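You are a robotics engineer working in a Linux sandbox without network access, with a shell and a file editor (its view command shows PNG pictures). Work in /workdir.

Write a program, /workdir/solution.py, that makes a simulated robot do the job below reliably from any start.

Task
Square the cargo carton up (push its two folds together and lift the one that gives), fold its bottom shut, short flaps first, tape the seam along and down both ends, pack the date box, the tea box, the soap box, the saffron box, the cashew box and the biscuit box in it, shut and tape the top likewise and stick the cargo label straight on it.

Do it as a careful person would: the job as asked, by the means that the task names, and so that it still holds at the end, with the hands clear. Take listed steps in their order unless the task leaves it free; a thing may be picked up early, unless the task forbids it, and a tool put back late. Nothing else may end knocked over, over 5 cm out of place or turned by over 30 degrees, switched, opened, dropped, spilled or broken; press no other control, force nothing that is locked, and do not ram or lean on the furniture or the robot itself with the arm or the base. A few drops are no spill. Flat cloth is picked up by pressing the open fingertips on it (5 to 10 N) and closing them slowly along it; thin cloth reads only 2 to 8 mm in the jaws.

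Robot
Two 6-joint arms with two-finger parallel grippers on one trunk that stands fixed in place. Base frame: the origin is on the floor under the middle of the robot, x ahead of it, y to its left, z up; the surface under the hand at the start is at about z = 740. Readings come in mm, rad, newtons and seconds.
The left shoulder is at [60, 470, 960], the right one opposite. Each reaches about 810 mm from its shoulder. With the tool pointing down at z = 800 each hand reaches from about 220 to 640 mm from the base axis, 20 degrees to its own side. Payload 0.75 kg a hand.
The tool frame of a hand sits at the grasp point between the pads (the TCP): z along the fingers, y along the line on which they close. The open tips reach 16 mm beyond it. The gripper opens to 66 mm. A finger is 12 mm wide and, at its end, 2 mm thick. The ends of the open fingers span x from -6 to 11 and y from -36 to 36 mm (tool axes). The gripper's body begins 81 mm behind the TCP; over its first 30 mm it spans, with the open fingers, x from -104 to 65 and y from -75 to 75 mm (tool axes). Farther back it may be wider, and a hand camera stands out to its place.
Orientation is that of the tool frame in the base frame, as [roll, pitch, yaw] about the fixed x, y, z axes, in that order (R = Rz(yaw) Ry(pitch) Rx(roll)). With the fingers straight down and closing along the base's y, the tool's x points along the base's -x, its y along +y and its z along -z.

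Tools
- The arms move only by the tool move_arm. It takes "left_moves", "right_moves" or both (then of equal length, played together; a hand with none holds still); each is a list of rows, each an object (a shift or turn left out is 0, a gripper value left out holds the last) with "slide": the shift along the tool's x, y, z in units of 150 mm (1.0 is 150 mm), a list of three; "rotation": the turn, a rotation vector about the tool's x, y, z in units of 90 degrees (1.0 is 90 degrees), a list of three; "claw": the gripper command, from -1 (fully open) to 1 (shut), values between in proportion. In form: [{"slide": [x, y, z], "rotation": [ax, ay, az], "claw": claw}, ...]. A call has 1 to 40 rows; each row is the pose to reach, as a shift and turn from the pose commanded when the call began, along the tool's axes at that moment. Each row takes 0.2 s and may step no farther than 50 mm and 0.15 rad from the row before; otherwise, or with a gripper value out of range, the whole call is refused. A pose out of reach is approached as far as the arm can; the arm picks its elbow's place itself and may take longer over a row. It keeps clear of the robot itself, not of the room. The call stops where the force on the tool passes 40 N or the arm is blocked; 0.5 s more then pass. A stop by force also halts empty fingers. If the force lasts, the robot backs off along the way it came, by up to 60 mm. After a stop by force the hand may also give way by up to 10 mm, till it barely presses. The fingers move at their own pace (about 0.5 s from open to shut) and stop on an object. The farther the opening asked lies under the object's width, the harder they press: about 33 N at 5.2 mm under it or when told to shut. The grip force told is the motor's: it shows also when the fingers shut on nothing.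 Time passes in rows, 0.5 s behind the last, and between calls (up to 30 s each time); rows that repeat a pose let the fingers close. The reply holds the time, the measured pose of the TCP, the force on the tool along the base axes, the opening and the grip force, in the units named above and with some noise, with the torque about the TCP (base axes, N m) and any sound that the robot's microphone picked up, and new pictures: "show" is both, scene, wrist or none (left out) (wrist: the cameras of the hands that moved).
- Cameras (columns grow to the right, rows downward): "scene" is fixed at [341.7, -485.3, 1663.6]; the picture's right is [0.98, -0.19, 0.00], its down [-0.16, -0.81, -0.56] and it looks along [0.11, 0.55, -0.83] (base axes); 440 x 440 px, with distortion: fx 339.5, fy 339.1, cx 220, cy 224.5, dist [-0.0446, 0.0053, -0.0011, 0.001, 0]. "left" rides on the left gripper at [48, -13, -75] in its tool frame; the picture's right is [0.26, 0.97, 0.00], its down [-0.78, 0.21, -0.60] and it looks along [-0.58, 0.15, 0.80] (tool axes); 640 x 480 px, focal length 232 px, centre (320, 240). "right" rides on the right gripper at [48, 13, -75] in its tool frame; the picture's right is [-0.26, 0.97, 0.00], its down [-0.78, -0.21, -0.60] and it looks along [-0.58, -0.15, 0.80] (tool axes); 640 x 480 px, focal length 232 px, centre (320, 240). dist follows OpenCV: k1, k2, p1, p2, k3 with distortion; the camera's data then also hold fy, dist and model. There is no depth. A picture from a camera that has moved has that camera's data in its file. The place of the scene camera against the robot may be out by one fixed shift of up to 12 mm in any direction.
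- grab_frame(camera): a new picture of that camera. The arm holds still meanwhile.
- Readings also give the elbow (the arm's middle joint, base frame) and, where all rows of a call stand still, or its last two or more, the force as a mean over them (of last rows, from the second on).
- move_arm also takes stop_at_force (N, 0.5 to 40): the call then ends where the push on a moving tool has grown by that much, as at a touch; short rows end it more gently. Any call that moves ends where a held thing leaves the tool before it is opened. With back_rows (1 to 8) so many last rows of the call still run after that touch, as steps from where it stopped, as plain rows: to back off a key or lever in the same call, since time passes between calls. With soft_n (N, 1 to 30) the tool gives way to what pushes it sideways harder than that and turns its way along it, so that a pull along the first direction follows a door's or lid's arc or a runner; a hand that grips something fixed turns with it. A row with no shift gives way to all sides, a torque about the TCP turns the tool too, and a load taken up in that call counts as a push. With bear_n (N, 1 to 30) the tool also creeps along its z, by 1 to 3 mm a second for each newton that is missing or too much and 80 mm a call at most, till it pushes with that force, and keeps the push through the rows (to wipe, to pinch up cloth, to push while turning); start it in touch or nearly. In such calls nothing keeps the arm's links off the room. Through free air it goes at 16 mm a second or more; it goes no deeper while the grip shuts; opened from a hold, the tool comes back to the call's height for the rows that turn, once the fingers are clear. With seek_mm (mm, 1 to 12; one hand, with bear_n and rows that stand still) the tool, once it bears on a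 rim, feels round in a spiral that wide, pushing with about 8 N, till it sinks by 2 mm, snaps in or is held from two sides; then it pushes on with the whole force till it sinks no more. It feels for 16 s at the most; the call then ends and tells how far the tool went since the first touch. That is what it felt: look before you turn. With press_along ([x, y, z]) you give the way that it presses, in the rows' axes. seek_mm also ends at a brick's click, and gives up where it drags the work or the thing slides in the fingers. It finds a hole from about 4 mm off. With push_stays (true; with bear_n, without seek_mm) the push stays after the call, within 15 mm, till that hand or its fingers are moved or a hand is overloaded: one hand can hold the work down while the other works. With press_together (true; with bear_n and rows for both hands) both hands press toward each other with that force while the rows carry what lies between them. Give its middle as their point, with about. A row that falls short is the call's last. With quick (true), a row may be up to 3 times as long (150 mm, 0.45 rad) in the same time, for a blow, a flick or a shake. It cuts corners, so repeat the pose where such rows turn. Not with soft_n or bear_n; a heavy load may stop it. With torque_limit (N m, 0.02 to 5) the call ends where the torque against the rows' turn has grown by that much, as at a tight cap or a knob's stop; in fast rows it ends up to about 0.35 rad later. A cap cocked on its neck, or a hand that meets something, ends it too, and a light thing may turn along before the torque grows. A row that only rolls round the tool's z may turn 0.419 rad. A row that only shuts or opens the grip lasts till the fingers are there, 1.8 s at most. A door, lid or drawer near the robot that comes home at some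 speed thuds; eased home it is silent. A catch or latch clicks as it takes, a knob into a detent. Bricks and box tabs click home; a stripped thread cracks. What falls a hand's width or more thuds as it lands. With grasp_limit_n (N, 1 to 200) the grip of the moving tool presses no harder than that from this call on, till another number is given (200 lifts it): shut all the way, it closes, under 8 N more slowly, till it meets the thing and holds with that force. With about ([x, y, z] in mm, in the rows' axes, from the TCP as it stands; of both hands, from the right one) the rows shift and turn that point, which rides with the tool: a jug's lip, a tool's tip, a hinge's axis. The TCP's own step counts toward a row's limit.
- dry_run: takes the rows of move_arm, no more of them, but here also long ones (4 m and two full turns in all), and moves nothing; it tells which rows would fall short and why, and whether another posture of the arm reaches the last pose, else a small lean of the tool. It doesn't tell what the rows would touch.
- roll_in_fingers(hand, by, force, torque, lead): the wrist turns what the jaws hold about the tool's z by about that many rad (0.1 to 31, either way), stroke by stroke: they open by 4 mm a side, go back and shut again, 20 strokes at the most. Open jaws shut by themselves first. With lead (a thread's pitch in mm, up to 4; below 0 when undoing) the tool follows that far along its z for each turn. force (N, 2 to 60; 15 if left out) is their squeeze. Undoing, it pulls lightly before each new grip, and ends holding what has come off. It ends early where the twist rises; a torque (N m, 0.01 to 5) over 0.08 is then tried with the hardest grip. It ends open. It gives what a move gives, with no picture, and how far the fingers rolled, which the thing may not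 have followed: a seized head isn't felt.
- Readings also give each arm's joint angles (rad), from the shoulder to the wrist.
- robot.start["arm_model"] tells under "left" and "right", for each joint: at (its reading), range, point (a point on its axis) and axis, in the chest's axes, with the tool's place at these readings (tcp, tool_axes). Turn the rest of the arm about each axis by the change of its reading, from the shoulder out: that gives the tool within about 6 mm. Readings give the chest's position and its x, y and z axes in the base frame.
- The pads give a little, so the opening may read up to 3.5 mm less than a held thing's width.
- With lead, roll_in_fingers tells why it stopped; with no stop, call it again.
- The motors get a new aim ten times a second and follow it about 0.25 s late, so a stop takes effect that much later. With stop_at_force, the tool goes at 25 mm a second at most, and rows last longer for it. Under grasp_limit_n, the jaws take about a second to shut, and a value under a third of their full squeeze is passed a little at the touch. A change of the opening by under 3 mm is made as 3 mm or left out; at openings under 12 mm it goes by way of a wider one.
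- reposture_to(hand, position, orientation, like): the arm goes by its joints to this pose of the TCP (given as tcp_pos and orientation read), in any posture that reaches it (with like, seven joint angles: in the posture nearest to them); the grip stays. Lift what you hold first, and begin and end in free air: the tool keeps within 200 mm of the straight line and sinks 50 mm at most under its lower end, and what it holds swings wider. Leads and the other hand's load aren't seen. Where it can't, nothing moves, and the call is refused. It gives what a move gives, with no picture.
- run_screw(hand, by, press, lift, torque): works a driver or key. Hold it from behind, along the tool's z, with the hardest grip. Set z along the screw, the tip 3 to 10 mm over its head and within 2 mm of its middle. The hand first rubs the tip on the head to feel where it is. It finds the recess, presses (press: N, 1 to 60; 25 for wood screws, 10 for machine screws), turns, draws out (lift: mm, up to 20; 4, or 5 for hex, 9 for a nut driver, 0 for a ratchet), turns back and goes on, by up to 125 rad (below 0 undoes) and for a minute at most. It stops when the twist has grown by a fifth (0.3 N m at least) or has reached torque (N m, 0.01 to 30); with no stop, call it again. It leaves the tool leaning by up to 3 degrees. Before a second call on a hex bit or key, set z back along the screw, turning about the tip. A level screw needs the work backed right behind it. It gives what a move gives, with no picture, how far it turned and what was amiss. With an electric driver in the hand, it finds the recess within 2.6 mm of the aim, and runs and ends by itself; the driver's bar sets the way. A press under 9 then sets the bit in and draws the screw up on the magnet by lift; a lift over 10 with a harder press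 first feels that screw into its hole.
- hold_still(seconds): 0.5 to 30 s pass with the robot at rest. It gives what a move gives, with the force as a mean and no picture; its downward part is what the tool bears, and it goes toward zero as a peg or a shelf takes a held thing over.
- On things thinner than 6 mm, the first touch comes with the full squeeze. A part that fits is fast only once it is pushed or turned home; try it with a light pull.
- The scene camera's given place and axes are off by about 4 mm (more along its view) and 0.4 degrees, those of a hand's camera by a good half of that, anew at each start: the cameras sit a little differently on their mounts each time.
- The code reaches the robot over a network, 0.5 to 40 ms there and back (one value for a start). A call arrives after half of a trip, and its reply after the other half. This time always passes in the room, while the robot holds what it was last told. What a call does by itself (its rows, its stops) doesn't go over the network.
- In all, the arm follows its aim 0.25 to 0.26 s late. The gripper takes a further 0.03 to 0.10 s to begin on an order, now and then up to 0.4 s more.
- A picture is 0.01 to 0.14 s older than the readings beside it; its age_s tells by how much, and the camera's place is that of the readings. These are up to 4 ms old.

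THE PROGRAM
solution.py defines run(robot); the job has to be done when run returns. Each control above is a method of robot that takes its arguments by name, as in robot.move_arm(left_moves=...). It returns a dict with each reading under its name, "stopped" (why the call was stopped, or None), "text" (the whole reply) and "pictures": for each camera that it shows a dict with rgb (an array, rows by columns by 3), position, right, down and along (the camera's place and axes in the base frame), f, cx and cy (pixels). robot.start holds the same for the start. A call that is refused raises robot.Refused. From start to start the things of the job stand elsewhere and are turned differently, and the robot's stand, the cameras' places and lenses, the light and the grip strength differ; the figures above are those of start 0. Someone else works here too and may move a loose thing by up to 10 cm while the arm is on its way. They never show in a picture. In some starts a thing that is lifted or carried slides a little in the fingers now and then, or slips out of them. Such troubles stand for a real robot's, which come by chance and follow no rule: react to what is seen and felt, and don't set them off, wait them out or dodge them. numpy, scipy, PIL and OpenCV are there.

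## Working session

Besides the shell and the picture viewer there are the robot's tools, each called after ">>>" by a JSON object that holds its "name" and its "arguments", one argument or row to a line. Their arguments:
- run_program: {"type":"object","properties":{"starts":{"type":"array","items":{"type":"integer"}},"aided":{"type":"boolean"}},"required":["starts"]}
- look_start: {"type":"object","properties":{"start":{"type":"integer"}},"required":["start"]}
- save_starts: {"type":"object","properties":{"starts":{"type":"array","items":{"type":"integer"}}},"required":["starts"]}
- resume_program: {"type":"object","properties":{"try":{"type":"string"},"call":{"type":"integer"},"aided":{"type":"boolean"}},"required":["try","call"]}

Start 0 reads:
clock: 0.0
left_tcp_pos: [393.4, 436.0, 1068.8]
left_orientation: [3.138, -0.019, 3.14]
left_wrist_force: [-0.3, -0.3, 0.5]
left_moment: [0.03, -0.01, 0.01]
left_finger_gap: 66.0
left_finger_force: 0.0
left_joint angles: [0.101, -0.068, 0.0, 1.621, -0.002, 1.607, 0.099]
left_elbow: [99.0, 465.9, 1263.1]
right_tcp_pos: [285.4, 22.7, 948.5]
right_orientation: [-3.121, -0.011, -3.134]
right_wrist_force: [-0.2, 0.0, 0.0]
right_moment: [0.03, -0.02, 0.0]
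right_finger_gap: 66.0
right_finger_force: 0.1
right_joint angles: [1.141, 0.742, 0.0, 0.806, 0.002, 1.618, 1.133]
right_elbow: [163.0, -246.1, 1140.8]
chest position: [0.1, -0.1, 960.0]
chest axes: [[1.0, -0.0004, 0.0], [0.0004, 1.0, 0.0], [0.0, 0.0, 1.0]]
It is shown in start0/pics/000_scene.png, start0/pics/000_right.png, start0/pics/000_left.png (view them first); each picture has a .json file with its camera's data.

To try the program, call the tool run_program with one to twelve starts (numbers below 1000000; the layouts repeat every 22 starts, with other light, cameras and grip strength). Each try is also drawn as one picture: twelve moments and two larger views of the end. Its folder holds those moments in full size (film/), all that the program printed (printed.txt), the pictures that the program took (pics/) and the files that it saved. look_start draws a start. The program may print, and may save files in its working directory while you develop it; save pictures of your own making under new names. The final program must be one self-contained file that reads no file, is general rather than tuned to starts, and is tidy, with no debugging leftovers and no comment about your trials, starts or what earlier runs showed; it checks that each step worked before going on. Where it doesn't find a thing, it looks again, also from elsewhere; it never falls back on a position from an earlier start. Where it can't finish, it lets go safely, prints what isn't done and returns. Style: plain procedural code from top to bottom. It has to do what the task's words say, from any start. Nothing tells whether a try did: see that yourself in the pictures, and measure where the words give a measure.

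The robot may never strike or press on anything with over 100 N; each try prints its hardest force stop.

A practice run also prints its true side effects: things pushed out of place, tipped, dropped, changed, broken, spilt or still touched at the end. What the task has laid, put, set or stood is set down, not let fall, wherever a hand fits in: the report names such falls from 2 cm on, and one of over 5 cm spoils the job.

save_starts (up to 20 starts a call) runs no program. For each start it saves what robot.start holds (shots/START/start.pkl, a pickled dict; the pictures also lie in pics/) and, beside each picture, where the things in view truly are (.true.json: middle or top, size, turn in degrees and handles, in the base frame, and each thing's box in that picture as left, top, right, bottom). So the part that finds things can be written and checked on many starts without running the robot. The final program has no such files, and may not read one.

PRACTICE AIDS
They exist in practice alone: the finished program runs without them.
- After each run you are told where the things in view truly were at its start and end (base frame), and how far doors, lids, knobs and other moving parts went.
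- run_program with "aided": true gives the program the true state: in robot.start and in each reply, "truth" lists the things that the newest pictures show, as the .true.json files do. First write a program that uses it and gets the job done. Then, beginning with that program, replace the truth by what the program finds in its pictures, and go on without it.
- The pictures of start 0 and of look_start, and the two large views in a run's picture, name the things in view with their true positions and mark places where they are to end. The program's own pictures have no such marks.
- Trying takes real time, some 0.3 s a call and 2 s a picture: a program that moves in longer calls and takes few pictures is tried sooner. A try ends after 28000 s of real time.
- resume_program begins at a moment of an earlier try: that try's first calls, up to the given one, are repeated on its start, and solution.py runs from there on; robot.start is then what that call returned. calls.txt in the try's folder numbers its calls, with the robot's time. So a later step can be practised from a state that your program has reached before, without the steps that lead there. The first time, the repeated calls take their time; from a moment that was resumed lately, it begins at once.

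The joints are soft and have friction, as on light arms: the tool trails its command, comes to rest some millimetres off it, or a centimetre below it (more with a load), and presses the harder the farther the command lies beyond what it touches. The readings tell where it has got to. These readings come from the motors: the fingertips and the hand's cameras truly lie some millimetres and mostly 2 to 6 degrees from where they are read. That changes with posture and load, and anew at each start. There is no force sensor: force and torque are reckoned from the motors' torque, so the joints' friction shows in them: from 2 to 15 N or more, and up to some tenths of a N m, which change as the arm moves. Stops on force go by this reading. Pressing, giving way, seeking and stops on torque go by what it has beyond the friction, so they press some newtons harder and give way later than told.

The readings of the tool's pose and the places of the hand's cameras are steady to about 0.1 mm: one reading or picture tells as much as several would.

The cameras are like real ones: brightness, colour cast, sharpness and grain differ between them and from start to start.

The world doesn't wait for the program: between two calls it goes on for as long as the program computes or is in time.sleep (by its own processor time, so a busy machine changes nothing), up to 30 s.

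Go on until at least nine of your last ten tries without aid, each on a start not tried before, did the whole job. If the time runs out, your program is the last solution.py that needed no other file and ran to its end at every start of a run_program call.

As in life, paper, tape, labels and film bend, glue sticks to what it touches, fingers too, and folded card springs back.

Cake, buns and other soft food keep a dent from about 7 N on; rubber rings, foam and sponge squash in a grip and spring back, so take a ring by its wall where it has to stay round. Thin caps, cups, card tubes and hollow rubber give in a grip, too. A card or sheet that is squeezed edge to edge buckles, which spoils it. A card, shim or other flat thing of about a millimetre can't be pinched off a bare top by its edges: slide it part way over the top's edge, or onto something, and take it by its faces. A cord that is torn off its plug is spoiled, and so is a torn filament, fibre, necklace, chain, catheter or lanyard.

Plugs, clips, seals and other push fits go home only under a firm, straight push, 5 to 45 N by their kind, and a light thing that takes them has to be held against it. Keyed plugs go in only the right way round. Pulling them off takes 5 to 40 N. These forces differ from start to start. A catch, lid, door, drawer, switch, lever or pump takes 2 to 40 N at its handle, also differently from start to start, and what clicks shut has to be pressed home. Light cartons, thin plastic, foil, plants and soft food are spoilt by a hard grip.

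```bash
cd /workdir; ls -laR . | head -50; cat start0/pics/*.json; nproc; free -g; python3 -V
```

```text
.:
total 16
drwxr-xr-x  4 agent agent 4096 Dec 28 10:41 .
drwxr-xr-x 22 root  root  4096 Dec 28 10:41 ..
drwxr-xr-x  2 agent agent 4096 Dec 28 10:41 pics
drwxr-xr-x  3 agent agent 4096 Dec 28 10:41 start0

./pics:
total 8
drwxr-xr-x 2 agent agent 4096 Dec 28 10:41 .
drwxr-xr-x 4 agent agent 4096 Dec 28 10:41 ..

./start0:
total 12
drwxr-xr-x 3 agent agent 4096 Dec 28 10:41 .
drwxr-xr-x 4 agent agent 4096 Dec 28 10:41 ..
drwxr-xr-x 2 agent agent 4096 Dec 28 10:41 pics

./start0/pics:
total 1132
drwxr-xr-x 2 agent agent   4096 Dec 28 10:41 .
drwxr-xr-x 3 agent agent   4096 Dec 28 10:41 ..
-rw-r--r-- 1 agent agent    195 Jan  1  1970 000_left.json
-rw-r--r-- 1 agent agent 388574 Jan  1  1970 000_left.png
-rw-r--r-- 1 agent agent    196 Jan  1  1970 000_right.json
-rw-r--r-- 1 agent agent 450774 Jan  1  1970 000_right.png
-rw-r--r-- 1 agent agent    275 Jan  1  1970 000_scene.json
-rw-r--r-- 1 agent agent 293099 Jan  1  1970 000_scene.png
{"position": [347.6, 424.1, 1145.2], "right": [-0.254, 0.9672, 0.0083], "down": [0.7867, 0.2016, 0.5835], "along": [0.5627, 0.1547, -0.8121], "f": 232.3, "cx": 320.0, "cy": 240.0, "age_s": 0.041}{"position": [238.3, 36.4, 1023.0], "right": [0.2497, 0.9681, -0.0221], "down": [0.7829, -0.1884, 0.593], "along": [0.5699, -0.1654, -0.8049], "f": 232.3, "cx": 320.0, "cy": 240.0, "age_s": 0.048}{"position": [341.7, -485.3, 1663.6], "right": [0.9816, -0.1909, 0.0], "down": [-0.1585, -0.8149, -0.5575], "along": [0.1064, 0.5472, -0.8302], "f": 339.5, "cx": 220.0, "cy": 224.5, "fy": 339.1, "dist": [-0.0446, 0.0053, -0.0011, 0.001, 0], "model": "radial", "age_s": 0.061}2
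               total        used        free      shared  buff/cache   available
Mem:               3           0           3           0           0           3
Swap:              0           0           0
Python 3.13.15
```

View /workdir/start0/pics/000_scene.png

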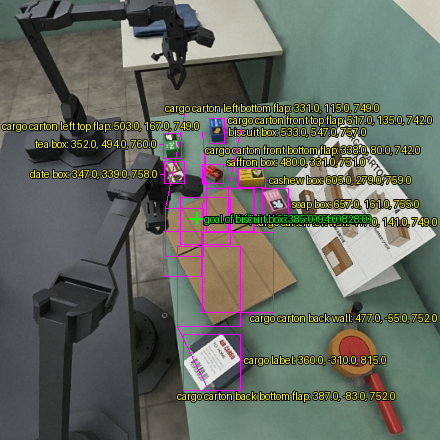

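View /workdir/start0/pics/000_right.png

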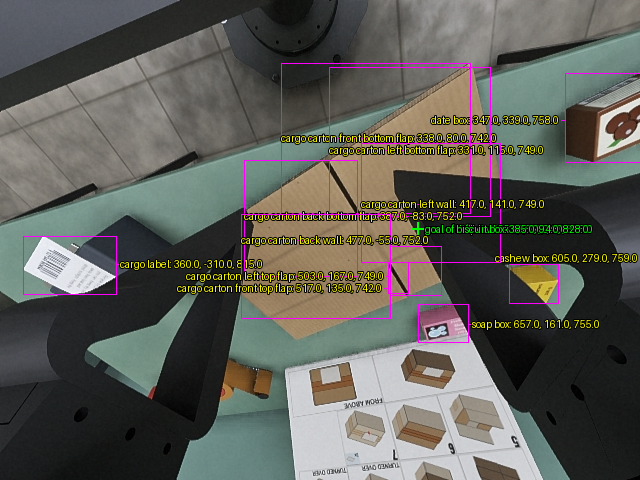

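View /workdir/start0/pics/000_left.png

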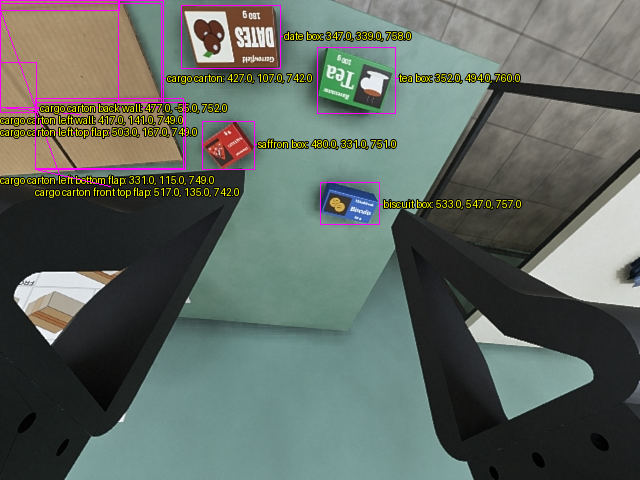

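>>> {"name": "save_starts", "arguments": {
  "starts": [0,1,2,3,4,5,6,7,8,9,10,11,12,13,14,15,16,17,18,19]
}}

```text
shots/0: start.pkl, pics/000_scene.true.json, pics/000_right.true.json, pics/000_left.true.json
shots/1: start.pkl, pics/000_scene.true.json, pics/000_right.true.json, pics/000_left.true.json
shots/2: start.pkl, pics/000_scene.true.json, pics/000_right.true.json, pics/000_left.true.json
shots/3: start.pkl, pics/000_scene.true.json, pics/000_right.true.json, pics/000_left.true.json
shots/4: start.pkl, pics/000_scene.true.json, pics/000_right.true.json, pics/000_left.true.json
shots/5: start.pkl, pics/000_scene.true.json, pics/000_right.true.json, pics/000_left.true.json
shots/6: start.pkl, pics/000_scene.true.json, pics/000_right.true.json, pics/000_left.true.json
shots/7: start.pkl, pics/000_scene.true.json, pics/000_right.true.json, pics/000_left.true.json
shots/8: start.pkl, pics/000_scene.true.json, pics/000_right.true.json, pics/000_left.true.json
shots/9: start.pkl, pics/000_scene.true.json, pics/000_right.true.json, pics/000_left.true.json
shots/10: start.pkl, pics/000_scene.true.json, pics/000_right.true.json, pics/000_left.true.json
shots/11: start.pkl, pics/000_scene.true.json, pics/000_right.true.json, pics/000_left.true.json
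shots/12: start.pkl, pics/000_scene.true.json, pics/000_right.true.json, pics/000_left.true.json
shots/13: start.pkl, pics/000_scene.true.json, pics/000_right.true.json, pics/000_left.true.json
shots/14: start.pkl, pics/000_scene.true.json, pics/000_right.true.json, pics/000_left.true.json
shots/15: start.pkl, pics/000_scene.true.json, pics/000_right.true.json, pics/000_left.true.json
shots/16: start.pkl, pics/000_scene.true.json, pics/000_right.true.json, pics/000_left.true.json
shots/17: start.pkl, pics/000_scene.true.json, pics/000_right.true.json, pics/000_left.true.json
shots/18: start.pkl, pics/000_scene.true.json, pics/000_right.true.json, pics/000_left.true.json
shots/19: start.pkl, pics/000_scene.true.json, pics/000_right.true.json, pics/000_left.true.json
```

>>> {"name": "look_start", "arguments": {
  "start": 1
}}

```text
clock: 0.0
left_tcp_pos: [320.8, 417.8, 1024.9]
left_orientation: [3.138, -0.017, -3.14]
left_wrist_force: [-0.2, -0.5, -0.4]
left_moment: [-0.03, 0.02, -0.02]
left_finger_gap: 66.1
left_finger_force: 0.0
left_joint angles: [0.197, -0.288, 0.0, 1.991, 0.0, 1.454, 0.199]
left_elbow: [33.0, 475.1, 1264.9]
right_tcp_pos: [283.7, 35.1, 947.9]
right_orientation: [-3.121, -0.011, -3.133]
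right_wrist_force: [0.1, -0.1, 0.8]
right_moment: [0.02, 0.0, -0.01]
right_finger_gap: 66.1
right_finger_force: 0.0
right_joint angles: [1.154, 0.81, 0.0, 0.682, 0.002, 1.676, 1.143]
right_elbow: [164.9, -234.1, 1123.9]
chest position: [-0.0, -0.1, 960.1]
chest axes: [[1.0, 0.0, 0.0], [0.0, 1.0, 0.0], [0.0, 0.0, 1.0]]
pictures: runs/002_start1/pics/000_scene.png, runs/002_start1/pics/000_right.png, runs/002_start1/pics/000_left.png
```

```bash
cd /workdir; cat shots/0/pics/000_scene.true.json; echo; ls shots/0 shots/0/pics; python3 -c "
import pickle
d=pickle.load(open('shots/0/start.pkl','rb'))
for k,v in d.items():
    if k=='pictures':
        for c,p in v.items(): print(c,{a:(b if a!='rgb' else b.shape) for a,b in p.items()})
    else: print(k,v)
"
```

```text
{"time_s": 0.0, "things": [{"name": "cargo carton", "centre": [427.0, 107.0, 742.0], "size": [240.0, 101.0, 4.0], "yaw": -73.0, "tilt": 0, "foot_top_z": [740.0, 743.0]}, {"name": "date box", "centre": [347.0, 339.0, 758.0], "size": [100.0, 55.0, 36.0], "yaw": -76.0, "tilt": 0, "foot_top_z": [740.0, 776.0], "box": [164, 161, 184, 183]}, {"name": "cargo carton inside", "top": [385.0, 94.0, 828.0], "size": [228.0, 158.0], "yaw": -73.0}, {"name": "tea box", "centre": [352.0, 494.0, 760.0], "size": [90.0, 52.0, 40.0], "yaw": -90.0, "tilt": 0, "foot_top_z": [740.0, 780.0], "box": [163, 133, 181, 158]}, {"name": "soap box", "centre": [657.0, 161.0, 755.0], "size": [85.0, 52.0, 30.0], "yaw": 98.0, "tilt": 0, "foot_top_z": [740.0, 770.0], "box": [262, 188, 288, 216]}, {"name": "saffron box", "centre": [480.0, 331.0, 751.0], "size": [60.0, 45.0, 22.0], "yaw": -47.0, "tilt": 0, "foot_top_z": [740.0, 762.0], "box": [202, 164, 223, 183]}, {"name": "cashew box", "centre": [605.0, 279.0, 759.0], "size": [85.0, 50.0, 38.0],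 "yaw": 175.0, "tilt": 0, "foot_top_z": [740.0, 778.0], "box": [238, 168, 265, 187]}, {"name": "biscuit box", "centre": [533.0, 547.0, 757.0], "size": [95.0, 48.0, 35.0], "yaw": 87.0, "tilt": 0, "foot_top_z": [740.0, 775.0], "box": [209, 118, 224, 143]}, {"name": "cargo label", "centre": [360.0, -310.0, 815.0], "size": [76.0, 114.0, 0.0], "yaw": -65.0, "tilt": 0, "foot_top_z": [814.0, 816.0], "box": [183, 334, 240, 390]}, {"name": "cargo carton front bottom flap", "centre": [338.0, 80.0, 742.0], "handles": [[293.0, 107.0, 742.0]], "moves": "turns", "axis": [-0.29, 0.96, 0.0], "pivot": [379.0, 92.0, 742.0], "now": 0.0, "shut_open": [90.0, 0.0], "box": [163, 231, 201, 276]}, {"name": "cargo carton left bottom flap", "centre": [331.0, 115.0, 749.0], "handles": [[306.0, 78.0, 750.0]], "moves": "turns", "axis": [0.29, -0.96, 0.03], "pivot": [372.0, 127.0, 749.0], "now": 0.0, "shut_open": [90.0, 0.0], "box": [165, 208, 203, 256]}, {"name": "cargo carton back bottom flap", "centre": [387.0, -83.0, 752.0], "handles": [[365.0, -130.0, 752.0]], "moves": "turns", "axis": [0.29, -0.96, 0.0], "pivot": [429.0, -70.0, 752.0], "now": 0.0, "shut_open": [90.0, 0.0], "box": [177, 246, 240, 326]}, {"name": "cargo carton left wall", "centre": [417.0, 141.0, 749.0], "moves": "turns", "axis": [-0.96, -0.29, 0.0], "pivot": [442.0, 60.0, 750.0], "now": 2.0, "shut_open": [90.0, 0.0], "box": [180, 197, 230, 244]}, {"name": "cargo carton back wall", "centre": [477.0, -55.0, 752.0], "moves": "turns", "axis": [-0.96, -0.29, 0.0], "pivot": [512.0, -170.0, 750.0], "now": 178.0, "shut_open": [90.0, 0.0], "box": [202, 232, 273, 312]}, {"name": "cargo carton left top flap", "centre": [503.0, 167.0, 749.0], "handles": [[536.0, 177.0, 749.0]], "moves": "turns", "axis": [-0.29, 0.96, -0.03], "pivot": [462.0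, 154.0, 749.0], "now": 0.0, "shut_open": [90.0, 0.0], "box": [206, 188, 253, 231]}, {"name": "cargo carton front top flap", "centre": [517.0, 135.0, 742.0], "handles": [[550.0, 145.0, 742.0]], "moves": "turns", "axis": [0.29, -0.96, 0.0], "pivot": [476.0, 122.0, 742.0], "now": 0.0, "shut_open": [90.0, 0.0], "box": [228, 188, 254, 232]}]}
shots/0:
pics
start.pkl

shots/0/pics:
000_left.json
000_left.png
000_left.true.json
000_right.json
000_right.png
000_right.true.json
000_scene.json
000_scene.png
000_scene.true.json
stopped None
text clock: 0.0
left_tcp_pos: [393.4, 436.0, 1068.8]
left_orientation: [3.138, -0.019, 3.14]
left_wrist_force: [-0.3, -0.3, 0.5]
left_moment: [0.03, -0.01, 0.01]
left_finger_gap: 66.0
left_finger_force: 0.0
left_joint angles: [0.101, -0.068, 0.0, 1.621, -0.002, 1.607, 0.099]
left_elbow: [99.0, 465.9, 1263.1]
right_tcp_pos: [285.4, 22.7, 948.5]
right_orientation: [-3.121, -0.011, -3.134]
right_wrist_force: [-0.2, 0.0, 0.0]
right_moment: [0.03, -0.02, 0.0]
right_finger_gap: 66.0
right_finger_force: 0.1
right_joint angles: [1.141, 0.742, 0.0, 0.806, 0.002, 1.618, 1.133]
right_elbow: [163.0, -246.1, 1140.8]
chest position: [0.1, -0.1, 960.0]
chest axes: [[1.0, -0.0004, 0.0], [0.0004, 1.0, 0.0], [0.0, 0.0, 1.0]]
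clock 0.0
left_tcp_pos [393.4, 436.0, 1068.8]
left_orientation [3.138, -0.019, 3.14]
left_wrist_force [-0.3, -0.3, 0.5]
left_moment [0.03, -0.01, 0.01]
left_finger_gap 66.0
left_finger_force 0.0
left_joint angles [0.101, -0.068, 0.0, 1.621, -0.002, 1.607, 0.099]
left_elbow [99.0, 465.9, 1263.1]
right_tcp_pos [285.4, 22.7, 948.5]
right_orientation [-3.121, -0.011, -3.134]
right_wrist_force [-0.2, 0.0, 0.0]
right_moment [0.03, -0.02, 0.0]
right_finger_gap 66.0
right_finger_force 0.1
right_joint angles [1.141, 0.742, 0.0, 0.806, 0.002, 1.618, 1.133]
right_elbow [163.0, -246.1, 1140.8]
chest position [0.1, -0.1, 960.0]
chest axes [[1.0, -0.0004, 0.0], [0.0004, 1.0, 0.0], [0.0, 0.0, 1.0]]
scene {'position': array([ 341.7, -485.3, 1663.6]), 'right': array([ 0.9816, -0.1909,  0.    ]), 'down': array([-0.1585, -0.8149, -0.5575]), 'along': array([ 0.1064,  0.5472, -0.8302]), 'f': 339.5, 'cx': 220.0, 'cy': 224.5, 'fy': 339.1, 'dist': array([-0.0446,  0.0053, -0.0011,  0.001 ,  0.    ]), 'model': 'radial', 'age_s': 0.061, 'rgb': (440, 440, 3)}
right {'position': array([ 238.3,   36.4, 1023. ]), 'right': array([ 0.2497,  0.9681, -0.0221]), 'down': array([ 0.7829, -0.1884,  0.593 ]), 'along': array([ 0.5699, -0.1654, -0.8049]), 'f': 232.3, 'cx': 320.0, 'cy': 240.0, 'age_s': 0.048, 'rgb': (480, 640, 3)}
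left {'position': array([ 347.6,  424.1, 1145.2]), 'right': array([-0.254 ,  0.9672,  0.0083]), 'down': array([0.7867, 0.2016, 0.5835]), 'along': array([ 0.5627,  0.1547, -0.8121]), 'f': 232.3, 'cx': 320.0, 'cy': 240.0, 'age_s': 0.041, 'rgb': (480, 640, 3)}
arm_model {'left': {'at': [0.1021, -0.06859, 0.0, 1.62211, -0.00122, 1.6078, 0.09983], 'range': [[-3.05433, 3.05433], [-1.81514, 1.22173], [0.0, 0.0], [0.03491, 3.10669], [-3.05433, 3.05433], [-1.8326, 2.19911], [-3.05433, 3.05433]], 'point': [[60.0, 470.0, -48.0], [60.0, 470.0, 0.0], [60.0, 470.0, 0.0], [98.7, 466.0, 303.4], [297.6, 445.7, 306.8], [397.1, 435.5, 308.5], [395.0, 435.8, 203.8]], 'axis': [[0.0, 0.0, -1.0], [0.1019, 0.9948, 0.0], [0.0, 0.0, 0.0], [0.1019, 0.9948, 0.0], [-0.9947, 0.1018, -0.0172], [0.1018, 0.9948, 0.0012], [0.0196, -0.0032, 0.9998]], 'slides': [False, False, False, False, False, False, False], 'tcp': [393.2, 436.1, 108.8], 'tool_axes': [[-0.9998, 0.0013, 0.0188], [0.0014, 1.0, 0.0032], [-0.0188, 0.0032, -0.9998]]}, 'right': {'at': [1.1411, 0.74142, 0.0, 0.80617, 0.00157, 1.61792, 1.13342], 'range': [[-3.05433, 3.05433], [-1.81514, 1.22173], [0.0, 0.0], [0.03491, 3.10669], [-3.05433, 3.05433], [-1.8326, 2.19911], [-3.05433, 3.05433]], 'point': [[60.0, -470.0, -48.1], [60.0, -470.0, 0.0], [60.0, -470.0, 0.0], [162.7, -245.9, 181.0], [246.0, -64.1, 185.7], [287.6, 26.8, 188.0], [286.4, 24.6, 83.3]], 'axis': [[0.0, 0.0, 1.0], [-0.9091, 0.4165, 0.0], [0.0, 0.0, 0.0], [-0.9091, 0.4165, 0.0], [0.4164, 0.9089, 0.0232], [-0.9091, 0.4165, 0.0016], [-0.0115, -0.0211, -0.9997]], 'slides': [False, False, False, False, False, False, False], 'tcp': [285.4, 22.6, -11.7], 'tool_axes': [[-0.9999, -0.0069, 0.0108], [-0.0071, 0.9998, -0.0211], [-0.0107, -0.0211, -0.9997]]}}
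```

```bash
cd /workdir; python3 -c "
from PIL import Image
import json
ims=[Image.open(f'shots/{i}/pics/000_scene.png') for i in range(20)]
W=Image.new('RGB',(440*4,440*3))
for i in range(12): W.paste(ims[i],((i%4)*440,(i//4)*440))
W.save('m1.png')
W=Image.new('RGB',(440*4,440*2))
for i in range(8): W.paste(ims[i+12],((i%4)*440,(i//4)*440))
W.save('m2.png')
for i in range(20):
    t=json.load(open(f'shots/{i}/pics/000_scene.true.json'))['things']
    print(i)
    for x in t:
        if 'flap' in x['name'] or 'wall' in x['name']: continue
        print('   ',x['name'],x.get('centre',x.get('top')),x['size'],x['yaw'])
"
```

```text
0
    cargo carton [427.0, 107.0, 742.0] [240.0, 101.0, 4.0] -73.0
    date box [347.0, 339.0, 758.0] [100.0, 55.0, 36.0] -76.0
    cargo carton inside [385.0, 94.0, 828.0] [228.0, 158.0] -73.0
    tea box [352.0, 494.0, 760.0] [90.0, 52.0, 40.0] -90.0
    soap box [657.0, 161.0, 755.0] [85.0, 52.0, 30.0] 98.0
    saffron box [480.0, 331.0, 751.0] [60.0, 45.0, 22.0] -47.0
    cashew box [605.0, 279.0, 759.0] [85.0, 50.0, 38.0] 175.0
    biscuit box [533.0, 547.0, 757.0] [95.0, 48.0, 35.0] 87.0
    cargo label [360.0, -310.0, 815.0] [76.0, 114.0, 0.0] -65.0
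1
    cargo carton [430.0, 120.0, 742.0] [240.0, 101.0, 4.0] -99.0
    date box [340.0, 359.0, 758.0] [100.0, 55.0, 36.0] -89.0
    cargo carton inside [386.0, 127.0, 828.0] [228.0, 158.0] -99.0
    tea box [338.0, 504.0, 760.0] [90.0, 52.0, 40.0] 104.0
    soap box [477.0, 490.0, 755.0] [85.0, 52.0, 30.0] -65.0
    saffron box [623.0, 468.0, 751.0] [60.0, 45.0, 22.0] 160.0
    cashew box [508.0, 306.0, 759.0] [85.0, 50.0, 38.0] 14.0
    biscuit box [724.0, 367.0, 757.0] [95.0, 48.0, 35.0] -143.0
    cargo label [371.0, -295.0, 815.0] [76.0, 114.0, 0.0] -60.0
2
    cargo carton [429.0, 113.0, 742.0] [240.0, 101.0, 4.0] -90.0
    date box [290.0, 384.0, 758.0] [100.0, 55.0, 36.0] 61.0
    cargo carton inside [384.0, 113.0, 828.0] [228.0, 158.0] -90.0
    tea box [294.0, 512.0, 760.0] [90.0, 52.0, 40.0] -140.0
    soap box [408.0, 487.0, 755.0] [85.0, 52.0, 30.0] -170.0
    saffron box [554.0, 280.0, 751.0] [60.0, 45.0, 22.0] -179.0
    cashew box [461.0, 309.0, 759.0] [85.0, 50.0, 38.0] 63.0
    biscuit box [582.0, 382.0, 757.0] [95.0, 48.0, 35.0] -111.0
    cargo label [302.0, -287.0, 815.0] [76.0, 114.0, 0.0] -119.0
3
    cargo carton [370.0, 135.0, 742.0] [240.0, 101.0, 4.0] -90.0
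    date box [521.0, 504.0, 758.0] [100.0, 55.0, 36.0] 2.0
    cargo carton inside [325.0, 135.0, 828.0] [228.0, 158.0] -90.0
    tea box [239.0, 525.0, 760.0] [90.0, 52.0, 40.0] 174.0
    soap box [248.0, 326.0, 755.0] [85.0, 52.0, 30.0] -170.0
    saffron box [358.0, 539.0, 751.0] [60.0, 45.0, 22.0] 24.0
    cashew box [583.0, 352.0, 759.0] [85.0, 50.0, 38.0] -19.0
    biscuit box [385.0, 344.0, 757.0] [95.0, 48.0, 35.0] 34.0
    cargo label [270.0, -265.0, 815.0] [76.0, 114.0, 0.0] -90.0
4
    cargo carton [420.0, 135.0, 742.0] [240.0, 101.0, 4.0] -90.0
    date box [324.0, 538.0, 758.0] [100.0, 55.0, 36.0] -164.0
    cargo carton inside [375.0, 135.0, 828.0] [228.0, 158.0] -90.0
    tea box [292.0, 448.0, 760.0] [90.0, 52.0, 40.0] 0.0
    soap box [536.0, 332.0, 755.0] [85.0, 52.0, 30.0] 65.0
    saffron box [446.0, 390.0, 751.0] [60.0, 45.0, 22.0] 57.0
    cashew box [449.0, 533.0, 759.0] [85.0, 50.0, 38.0] -35.0
    biscuit box [617.0, 482.0, 757.0] [95.0, 48.0, 35.0] -31.0
    cargo label [320.0, -265.0, 815.0] [76.0, 114.0, 0.0] -90.0
5
    cargo carton [391.0, 111.0, 742.0] [240.0, 101.0, 4.0] -79.0
    date box [371.0, 381.0, 758.0] [100.0, 55.0, 36.0] -1.0
    cargo carton inside [348.0, 103.0, 828.0] [228.0, 158.0] -79.0
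    tea box [385.0, 488.0, 760.0] [90.0, 52.0, 40.0] -61.0
    soap box [492.0, 331.0, 755.0] [85.0, 52.0, 30.0] 116.0
    saffron box [520.0, 480.0, 751.0] [60.0, 45.0, 22.0] 95.0
    cashew box [629.0, 329.0, 759.0] [85.0, 50.0, 38.0] -159.0
    biscuit box [660.0, 454.0, 757.0] [95.0, 48.0, 35.0] 52.0
    cargo label [411.0, -323.0, 815.0] [76.0, 114.0, 0.0] -65.0
6
    cargo carton [370.0, 135.0, 742.0] [240.0, 101.0, 4.0] -90.0
    date box [316.0, 339.0, 758.0] [100.0, 55.0, 36.0] 102.0
    cargo carton inside [325.0, 135.0, 828.0] [228.0, 158.0] -90.0
    tea box [427.0, 528.0, 760.0] [90.0, 52.0, 40.0] 2.0
    soap box [300.0, 471.0, 755.0] [85.0, 52.0, 30.0] -113.0
    saffron box [415.0, 425.0, 751.0] [60.0, 45.0, 22.0] -153.0
    cashew box [538.0, 314.0, 759.0] [85.0, 50.0, 38.0] -122.0
    biscuit box [564.0, 505.0, 757.0] [95.0, 48.0, 35.0] -43.0
    cargo label [270.0, -265.0, 815.0] [76.0, 114.0, 0.0] -90.0
7
    cargo carton [370.0, 135.0, 742.0] [240.0, 101.0, 4.0] -90.0
    date box [290.0, 411.0, 758.0] [100.0, 55.0, 36.0] -66.0
    cargo carton inside [325.0, 135.0, 828.0] [228.0, 158.0] -90.0
    tea box [267.0, 519.0, 760.0] [90.0, 52.0, 40.0] -13.0
    soap box [424.0, 399.0, 755.0] [85.0, 52.0, 30.0] 39.0
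    saffron box [404.0, 505.0, 751.0] [60.0, 45.0, 22.0] 114.0
    cashew box [531.0, 314.0, 759.0] [85.0, 50.0, 38.0] 1.0
    biscuit box [526.0, 511.0, 757.0] [95.0, 48.0, 35.0] 32.0
    cargo label [270.0, -265.0, 815.0] [76.0, 114.0, 0.0] -90.0
8
    cargo carton [470.0, 135.0, 742.0] [240.0, 101.0, 4.0] -90.0
    date box [332.0, 373.0, 758.0] [100.0, 55.0, 36.0] -104.0
    cargo carton inside [425.0, 135.0, 828.0] [228.0, 158.0] -90.0
    tea box [381.0, 504.0, 760.0] [90.0, 52.0, 40.0] -41.0
    soap box [436.0, 312.0, 755.0] [85.0, 52.0, 30.0] -176.0
    saffron box [507.0, 466.0, 751.0] [60.0, 45.0, 22.0] -133.0
    cashew box [668.0, 293.0, 759.0] [85.0, 50.0, 38.0] -91.0
    biscuit box [719.0, 415.0, 757.0] [95.0, 48.0, 35.0] 42.0
    cargo label [370.0, -265.0, 815.0] [76.0, 114.0, 0.0] -90.0
    label feeder [396.0, -265.0, 777.0] [120.0, 118.0, 75.0] -90.0
9
    cargo carton [470.0, 135.0, 742.0] [240.0, 101.0, 4.0] -90.0
    date box [371.0, 329.0, 758.0] [100.0, 55.0, 36.0] -19.0
    cargo carton inside [425.0, 135.0, 828.0] [228.0, 158.0] -90.0
    tea box [377.0, 463.0, 760.0] [90.0, 52.0, 40.0] 9.0
    soap box [562.0, 521.0, 755.0] [85.0, 52.0, 30.0] 177.0
    saffron box [665.0, 215.0, 751.0] [60.0, 45.0, 22.0] 65.0
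    cashew box [525.0, 334.0, 759.0] [85.0, 50.0, 38.0] -3.0
    biscuit box [581.0, 437.0, 757.0] [95.0, 48.0, 35.0] 15.0
    cargo label [370.0, -265.0, 815.0] [76.0, 114.0, 0.0] -90.0
10
    cargo carton [464.0, 135.0, 742.0] [240.0, 101.0, 4.0] -81.0
    date box [304.0, 358.0, 758.0] [100.0, 55.0, 36.0] 167.0
    cargo carton inside [420.0, 127.0, 828.0] [228.0, 158.0] -81.0
    tea box [302.0, 529.0, 760.0] [90.0, 52.0, 40.0] 18.0
    soap box [516.0, 559.0, 755.0] [85.0, 52.0, 30.0] 137.0
    saffron box [488.0, 324.0, 751.0] [60.0, 45.0, 22.0] -160.0
    cashew box [672.0, 368.0, 759.0] [85.0, 50.0, 38.0] -86.0
    biscuit box [462.0, 410.0, 757.0] [95.0, 48.0, 35.0] -14.0
    cargo label [356.0, -259.0, 815.0] [76.0, 114.0, 0.0] -108.0
    label feeder [381.0, -267.0, 777.0] [120.0, 118.0, 75.0] -108.0
11
    cargo carton [311.0, 112.0, 742.0] [240.0, 101.0, 4.0] -89.0
    date box [289.0, 348.0, 758.0] [100.0, 55.0, 36.0] -81.0
    cargo carton inside [266.0, 112.0, 828.0] [228.0, 158.0] -89.0
    tea box [246.0, 534.0, 760.0] [90.0, 52.0, 40.0] -135.0
    soap box [415.0, 323.0, 755.0] [85.0, 52.0, 30.0] -93.0
    saffron box [369.0, 468.0, 751.0] [60.0, 45.0, 22.0] -90.0
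    cashew box [502.0, 336.0, 759.0] [85.0, 50.0, 38.0] 113.0
    biscuit box [506.0, 547.0, 757.0] [95.0, 48.0, 35.0] 141.0
    cargo label [298.0, -289.0, 815.0] [76.0, 114.0, 0.0] -71.0
12
    cargo carton [376.0, 77.0, 742.0] [240.0, 101.0, 4.0] -76.0
    date box [337.0, 308.0, 758.0] [100.0, 55.0, 36.0] -19.0
    cargo carton inside [333.0, 66.0, 828.0] [228.0, 158.0] -76.0
    tea box [338.0, 442.0, 760.0] [90.0, 52.0, 40.0] -9.0
    soap box [393.0, 540.0, 755.0] [85.0, 52.0, 30.0] -132.0
    saffron box [554.0, 480.0, 751.0] [60.0, 45.0, 22.0] -97.0
    cashew box [465.0, 319.0, 759.0] [85.0, 50.0, 38.0] -86.0
    biscuit box [614.0, 360.0, 757.0] [95.0, 48.0, 35.0] 22.0
    cargo label [321.0, -319.0, 815.0] [76.0, 114.0, 0.0] -60.0
13
    cargo carton [470.0, 135.0, 742.0] [240.0, 101.0, 4.0] -90.0
    date box [479.0, 538.0, 758.0] [100.0, 55.0, 36.0] 166.0
    cargo carton inside [425.0, 135.0, 828.0] [228.0, 158.0] -90.0
    tea box [357.0, 393.0, 760.0] [90.0, 52.0, 40.0] 179.0
    soap box [395.0, 310.0, 755.0] [85.0, 52.0, 30.0] -21.0
    saffron box [651.0, 513.0, 751.0] [60.0, 45.0, 22.0] -160.0
    cashew box [545.0, 437.0, 759.0] [85.0, 50.0, 38.0] -111.0
    biscuit box [653.0, 427.0, 757.0] [95.0, 48.0, 35.0] 173.0
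    cargo label [370.0, -265.0, 815.0] [76.0, 114.0, 0.0] -90.0
    label feeder [396.0, -265.0, 777.0] [120.0, 118.0, 75.0] -90.0
14
    cargo carton [513.0, 170.0, 742.0] [240.0, 101.0, 4.0] -89.0
    date box [296.0, 331.0, 758.0] [100.0, 55.0, 36.0] 13.0
    cargo carton inside [468.0, 170.0, 828.0] [228.0, 158.0] -89.0
    tea box [477.0, 539.0, 760.0] [90.0, 52.0, 40.0] -108.0
    soap box [312.0, 448.0, 755.0] [85.0, 52.0, 30.0] 37.0
    saffron box [417.0, 385.0, 751.0] [60.0, 45.0, 22.0] -177.0
    cashew box [555.0, 346.0, 759.0] [85.0, 50.0, 38.0] 10.0
    biscuit box [633.0, 425.0, 757.0] [95.0, 48.0, 35.0] 176.0
    cargo label [312.0, -309.0, 815.0] [76.0, 114.0, 0.0] -67.0
    label feeder [336.0, -298.0, 777.0] [120.0, 118.0, 75.0] -67.0
15
    cargo carton [370.0, 135.0, 742.0] [240.0, 101.0, 4.0] -90.0
    date box [543.0, 393.0, 758.0] [100.0, 55.0, 36.0] -116.0
    cargo carton inside [325.0, 135.0, 828.0] [228.0, 158.0] -90.0
    tea box [430.0, 392.0, 760.0] [90.0, 52.0, 40.0] 12.0
    soap box [392.0, 303.0, 755.0] [85.0, 52.0, 30.0] -179.0
    saffron box [273.0, 359.0, 751.0] [60.0, 45.0, 22.0] 15.0
    cashew box [484.0, 522.0, 759.0] [85.0, 50.0, 38.0] -122.0
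    biscuit box [263.0, 542.0, 757.0] [95.0, 48.0, 35.0] -77.0
    cargo label [270.0, -265.0, 815.0] [76.0, 114.0, 0.0] -90.0
16
    cargo carton [379.0, 94.0, 742.0] [240.0, 101.0, 4.0] -62.0
    date box [321.0, 297.0, 758.0] [100.0, 55.0, 36.0] -12.0
    cargo carton inside [340.0, 73.0, 828.0] [228.0, 158.0] -62.0
    tea box [330.0, 413.0, 760.0] [90.0, 52.0, 40.0] -136.0
    soap box [448.0, 299.0, 755.0] [85.0, 52.0, 30.0] 9.0
    saffron box [430.0, 470.0, 751.0] [60.0, 45.0, 22.0] -7.0
    cashew box [532.0, 422.0, 759.0] [85.0, 50.0, 38.0] -59.0
    biscuit box [701.0, 401.0, 757.0] [95.0, 48.0, 35.0] -116.0
    cargo label [303.0, -315.0, 815.0] [76.0, 114.0, 0.0] -76.0
17
    cargo carton [470.0, 135.0, 742.0] [240.0, 101.0, 4.0] -90.0
    date box [499.0, 539.0, 758.0] [100.0, 55.0, 36.0] 81.0
    cargo carton inside [425.0, 135.0, 828.0] [228.0, 158.0] -90.0
    tea box [314.0, 501.0, 760.0] [90.0, 52.0, 40.0] -101.0
    soap box [408.0, 320.0, 755.0] [85.0, 52.0, 30.0] 5.0
    saffron box [636.0, 523.0, 751.0] [60.0, 45.0, 22.0] 153.0
    cashew box [503.0, 422.0, 759.0] [85.0, 50.0, 38.0] 122.0
    biscuit box [656.0, 339.0, 757.0] [95.0, 48.0, 35.0] -107.0
    cargo label [370.0, -265.0, 815.0] [76.0, 114.0, 0.0] -90.0
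    label feeder [396.0, -265.0, 777.0] [120.0, 118.0, 75.0] -90.0
18
    cargo carton [383.0, 102.0, 742.0] [240.0, 101.0, 4.0] -86.0
    date box [331.0, 334.0, 758.0] [100.0, 55.0, 36.0] 96.0
    cargo carton inside [339.0, 99.0, 828.0] [228.0, 158.0] -86.0
    tea box [611.0, 442.0, 760.0] [90.0, 52.0, 40.0] 66.0
    soap box [308.0, 450.0, 755.0] [85.0, 52.0, 30.0] -153.0
    saffron box [509.0, 342.0, 751.0] [60.0, 45.0, 22.0] -74.0
    cashew box [619.0, 307.0, 759.0] [85.0, 50.0, 38.0] 99.0
    biscuit box [452.0, 475.0, 757.0] [95.0, 48.0, 35.0] -20.0
    cargo label [292.0, -286.0, 815.0] [76.0, 114.0, 0.0] -101.0
19
    cargo carton [431.0, 49.0, 742.0] [240.0, 101.0, 4.0] -86.0
    date box [582.0, 430.0, 758.0] [100.0, 55.0, 36.0] 165.0
    cargo carton inside [387.0, 46.0, 828.0] [228.0, 158.0] -86.0
    tea box [388.0, 330.0, 760.0] [90.0, 52.0, 40.0] 153.0
    soap box [521.0, 283.0, 755.0] [85.0, 52.0, 30.0] -1.0
    saffron box [428.0, 425.0, 751.0] [60.0, 45.0, 22.0] 74.0
    cashew box [697.0, 258.0, 759.0] [85.0, 50.0, 38.0] 9.0
    biscuit box [639.0, 337.0, 757.0] [95.0, 48.0, 35.0] 15.0
    cargo label [377.0, -334.0, 815.0] [76.0, 114.0, 0.0] -95.0
```

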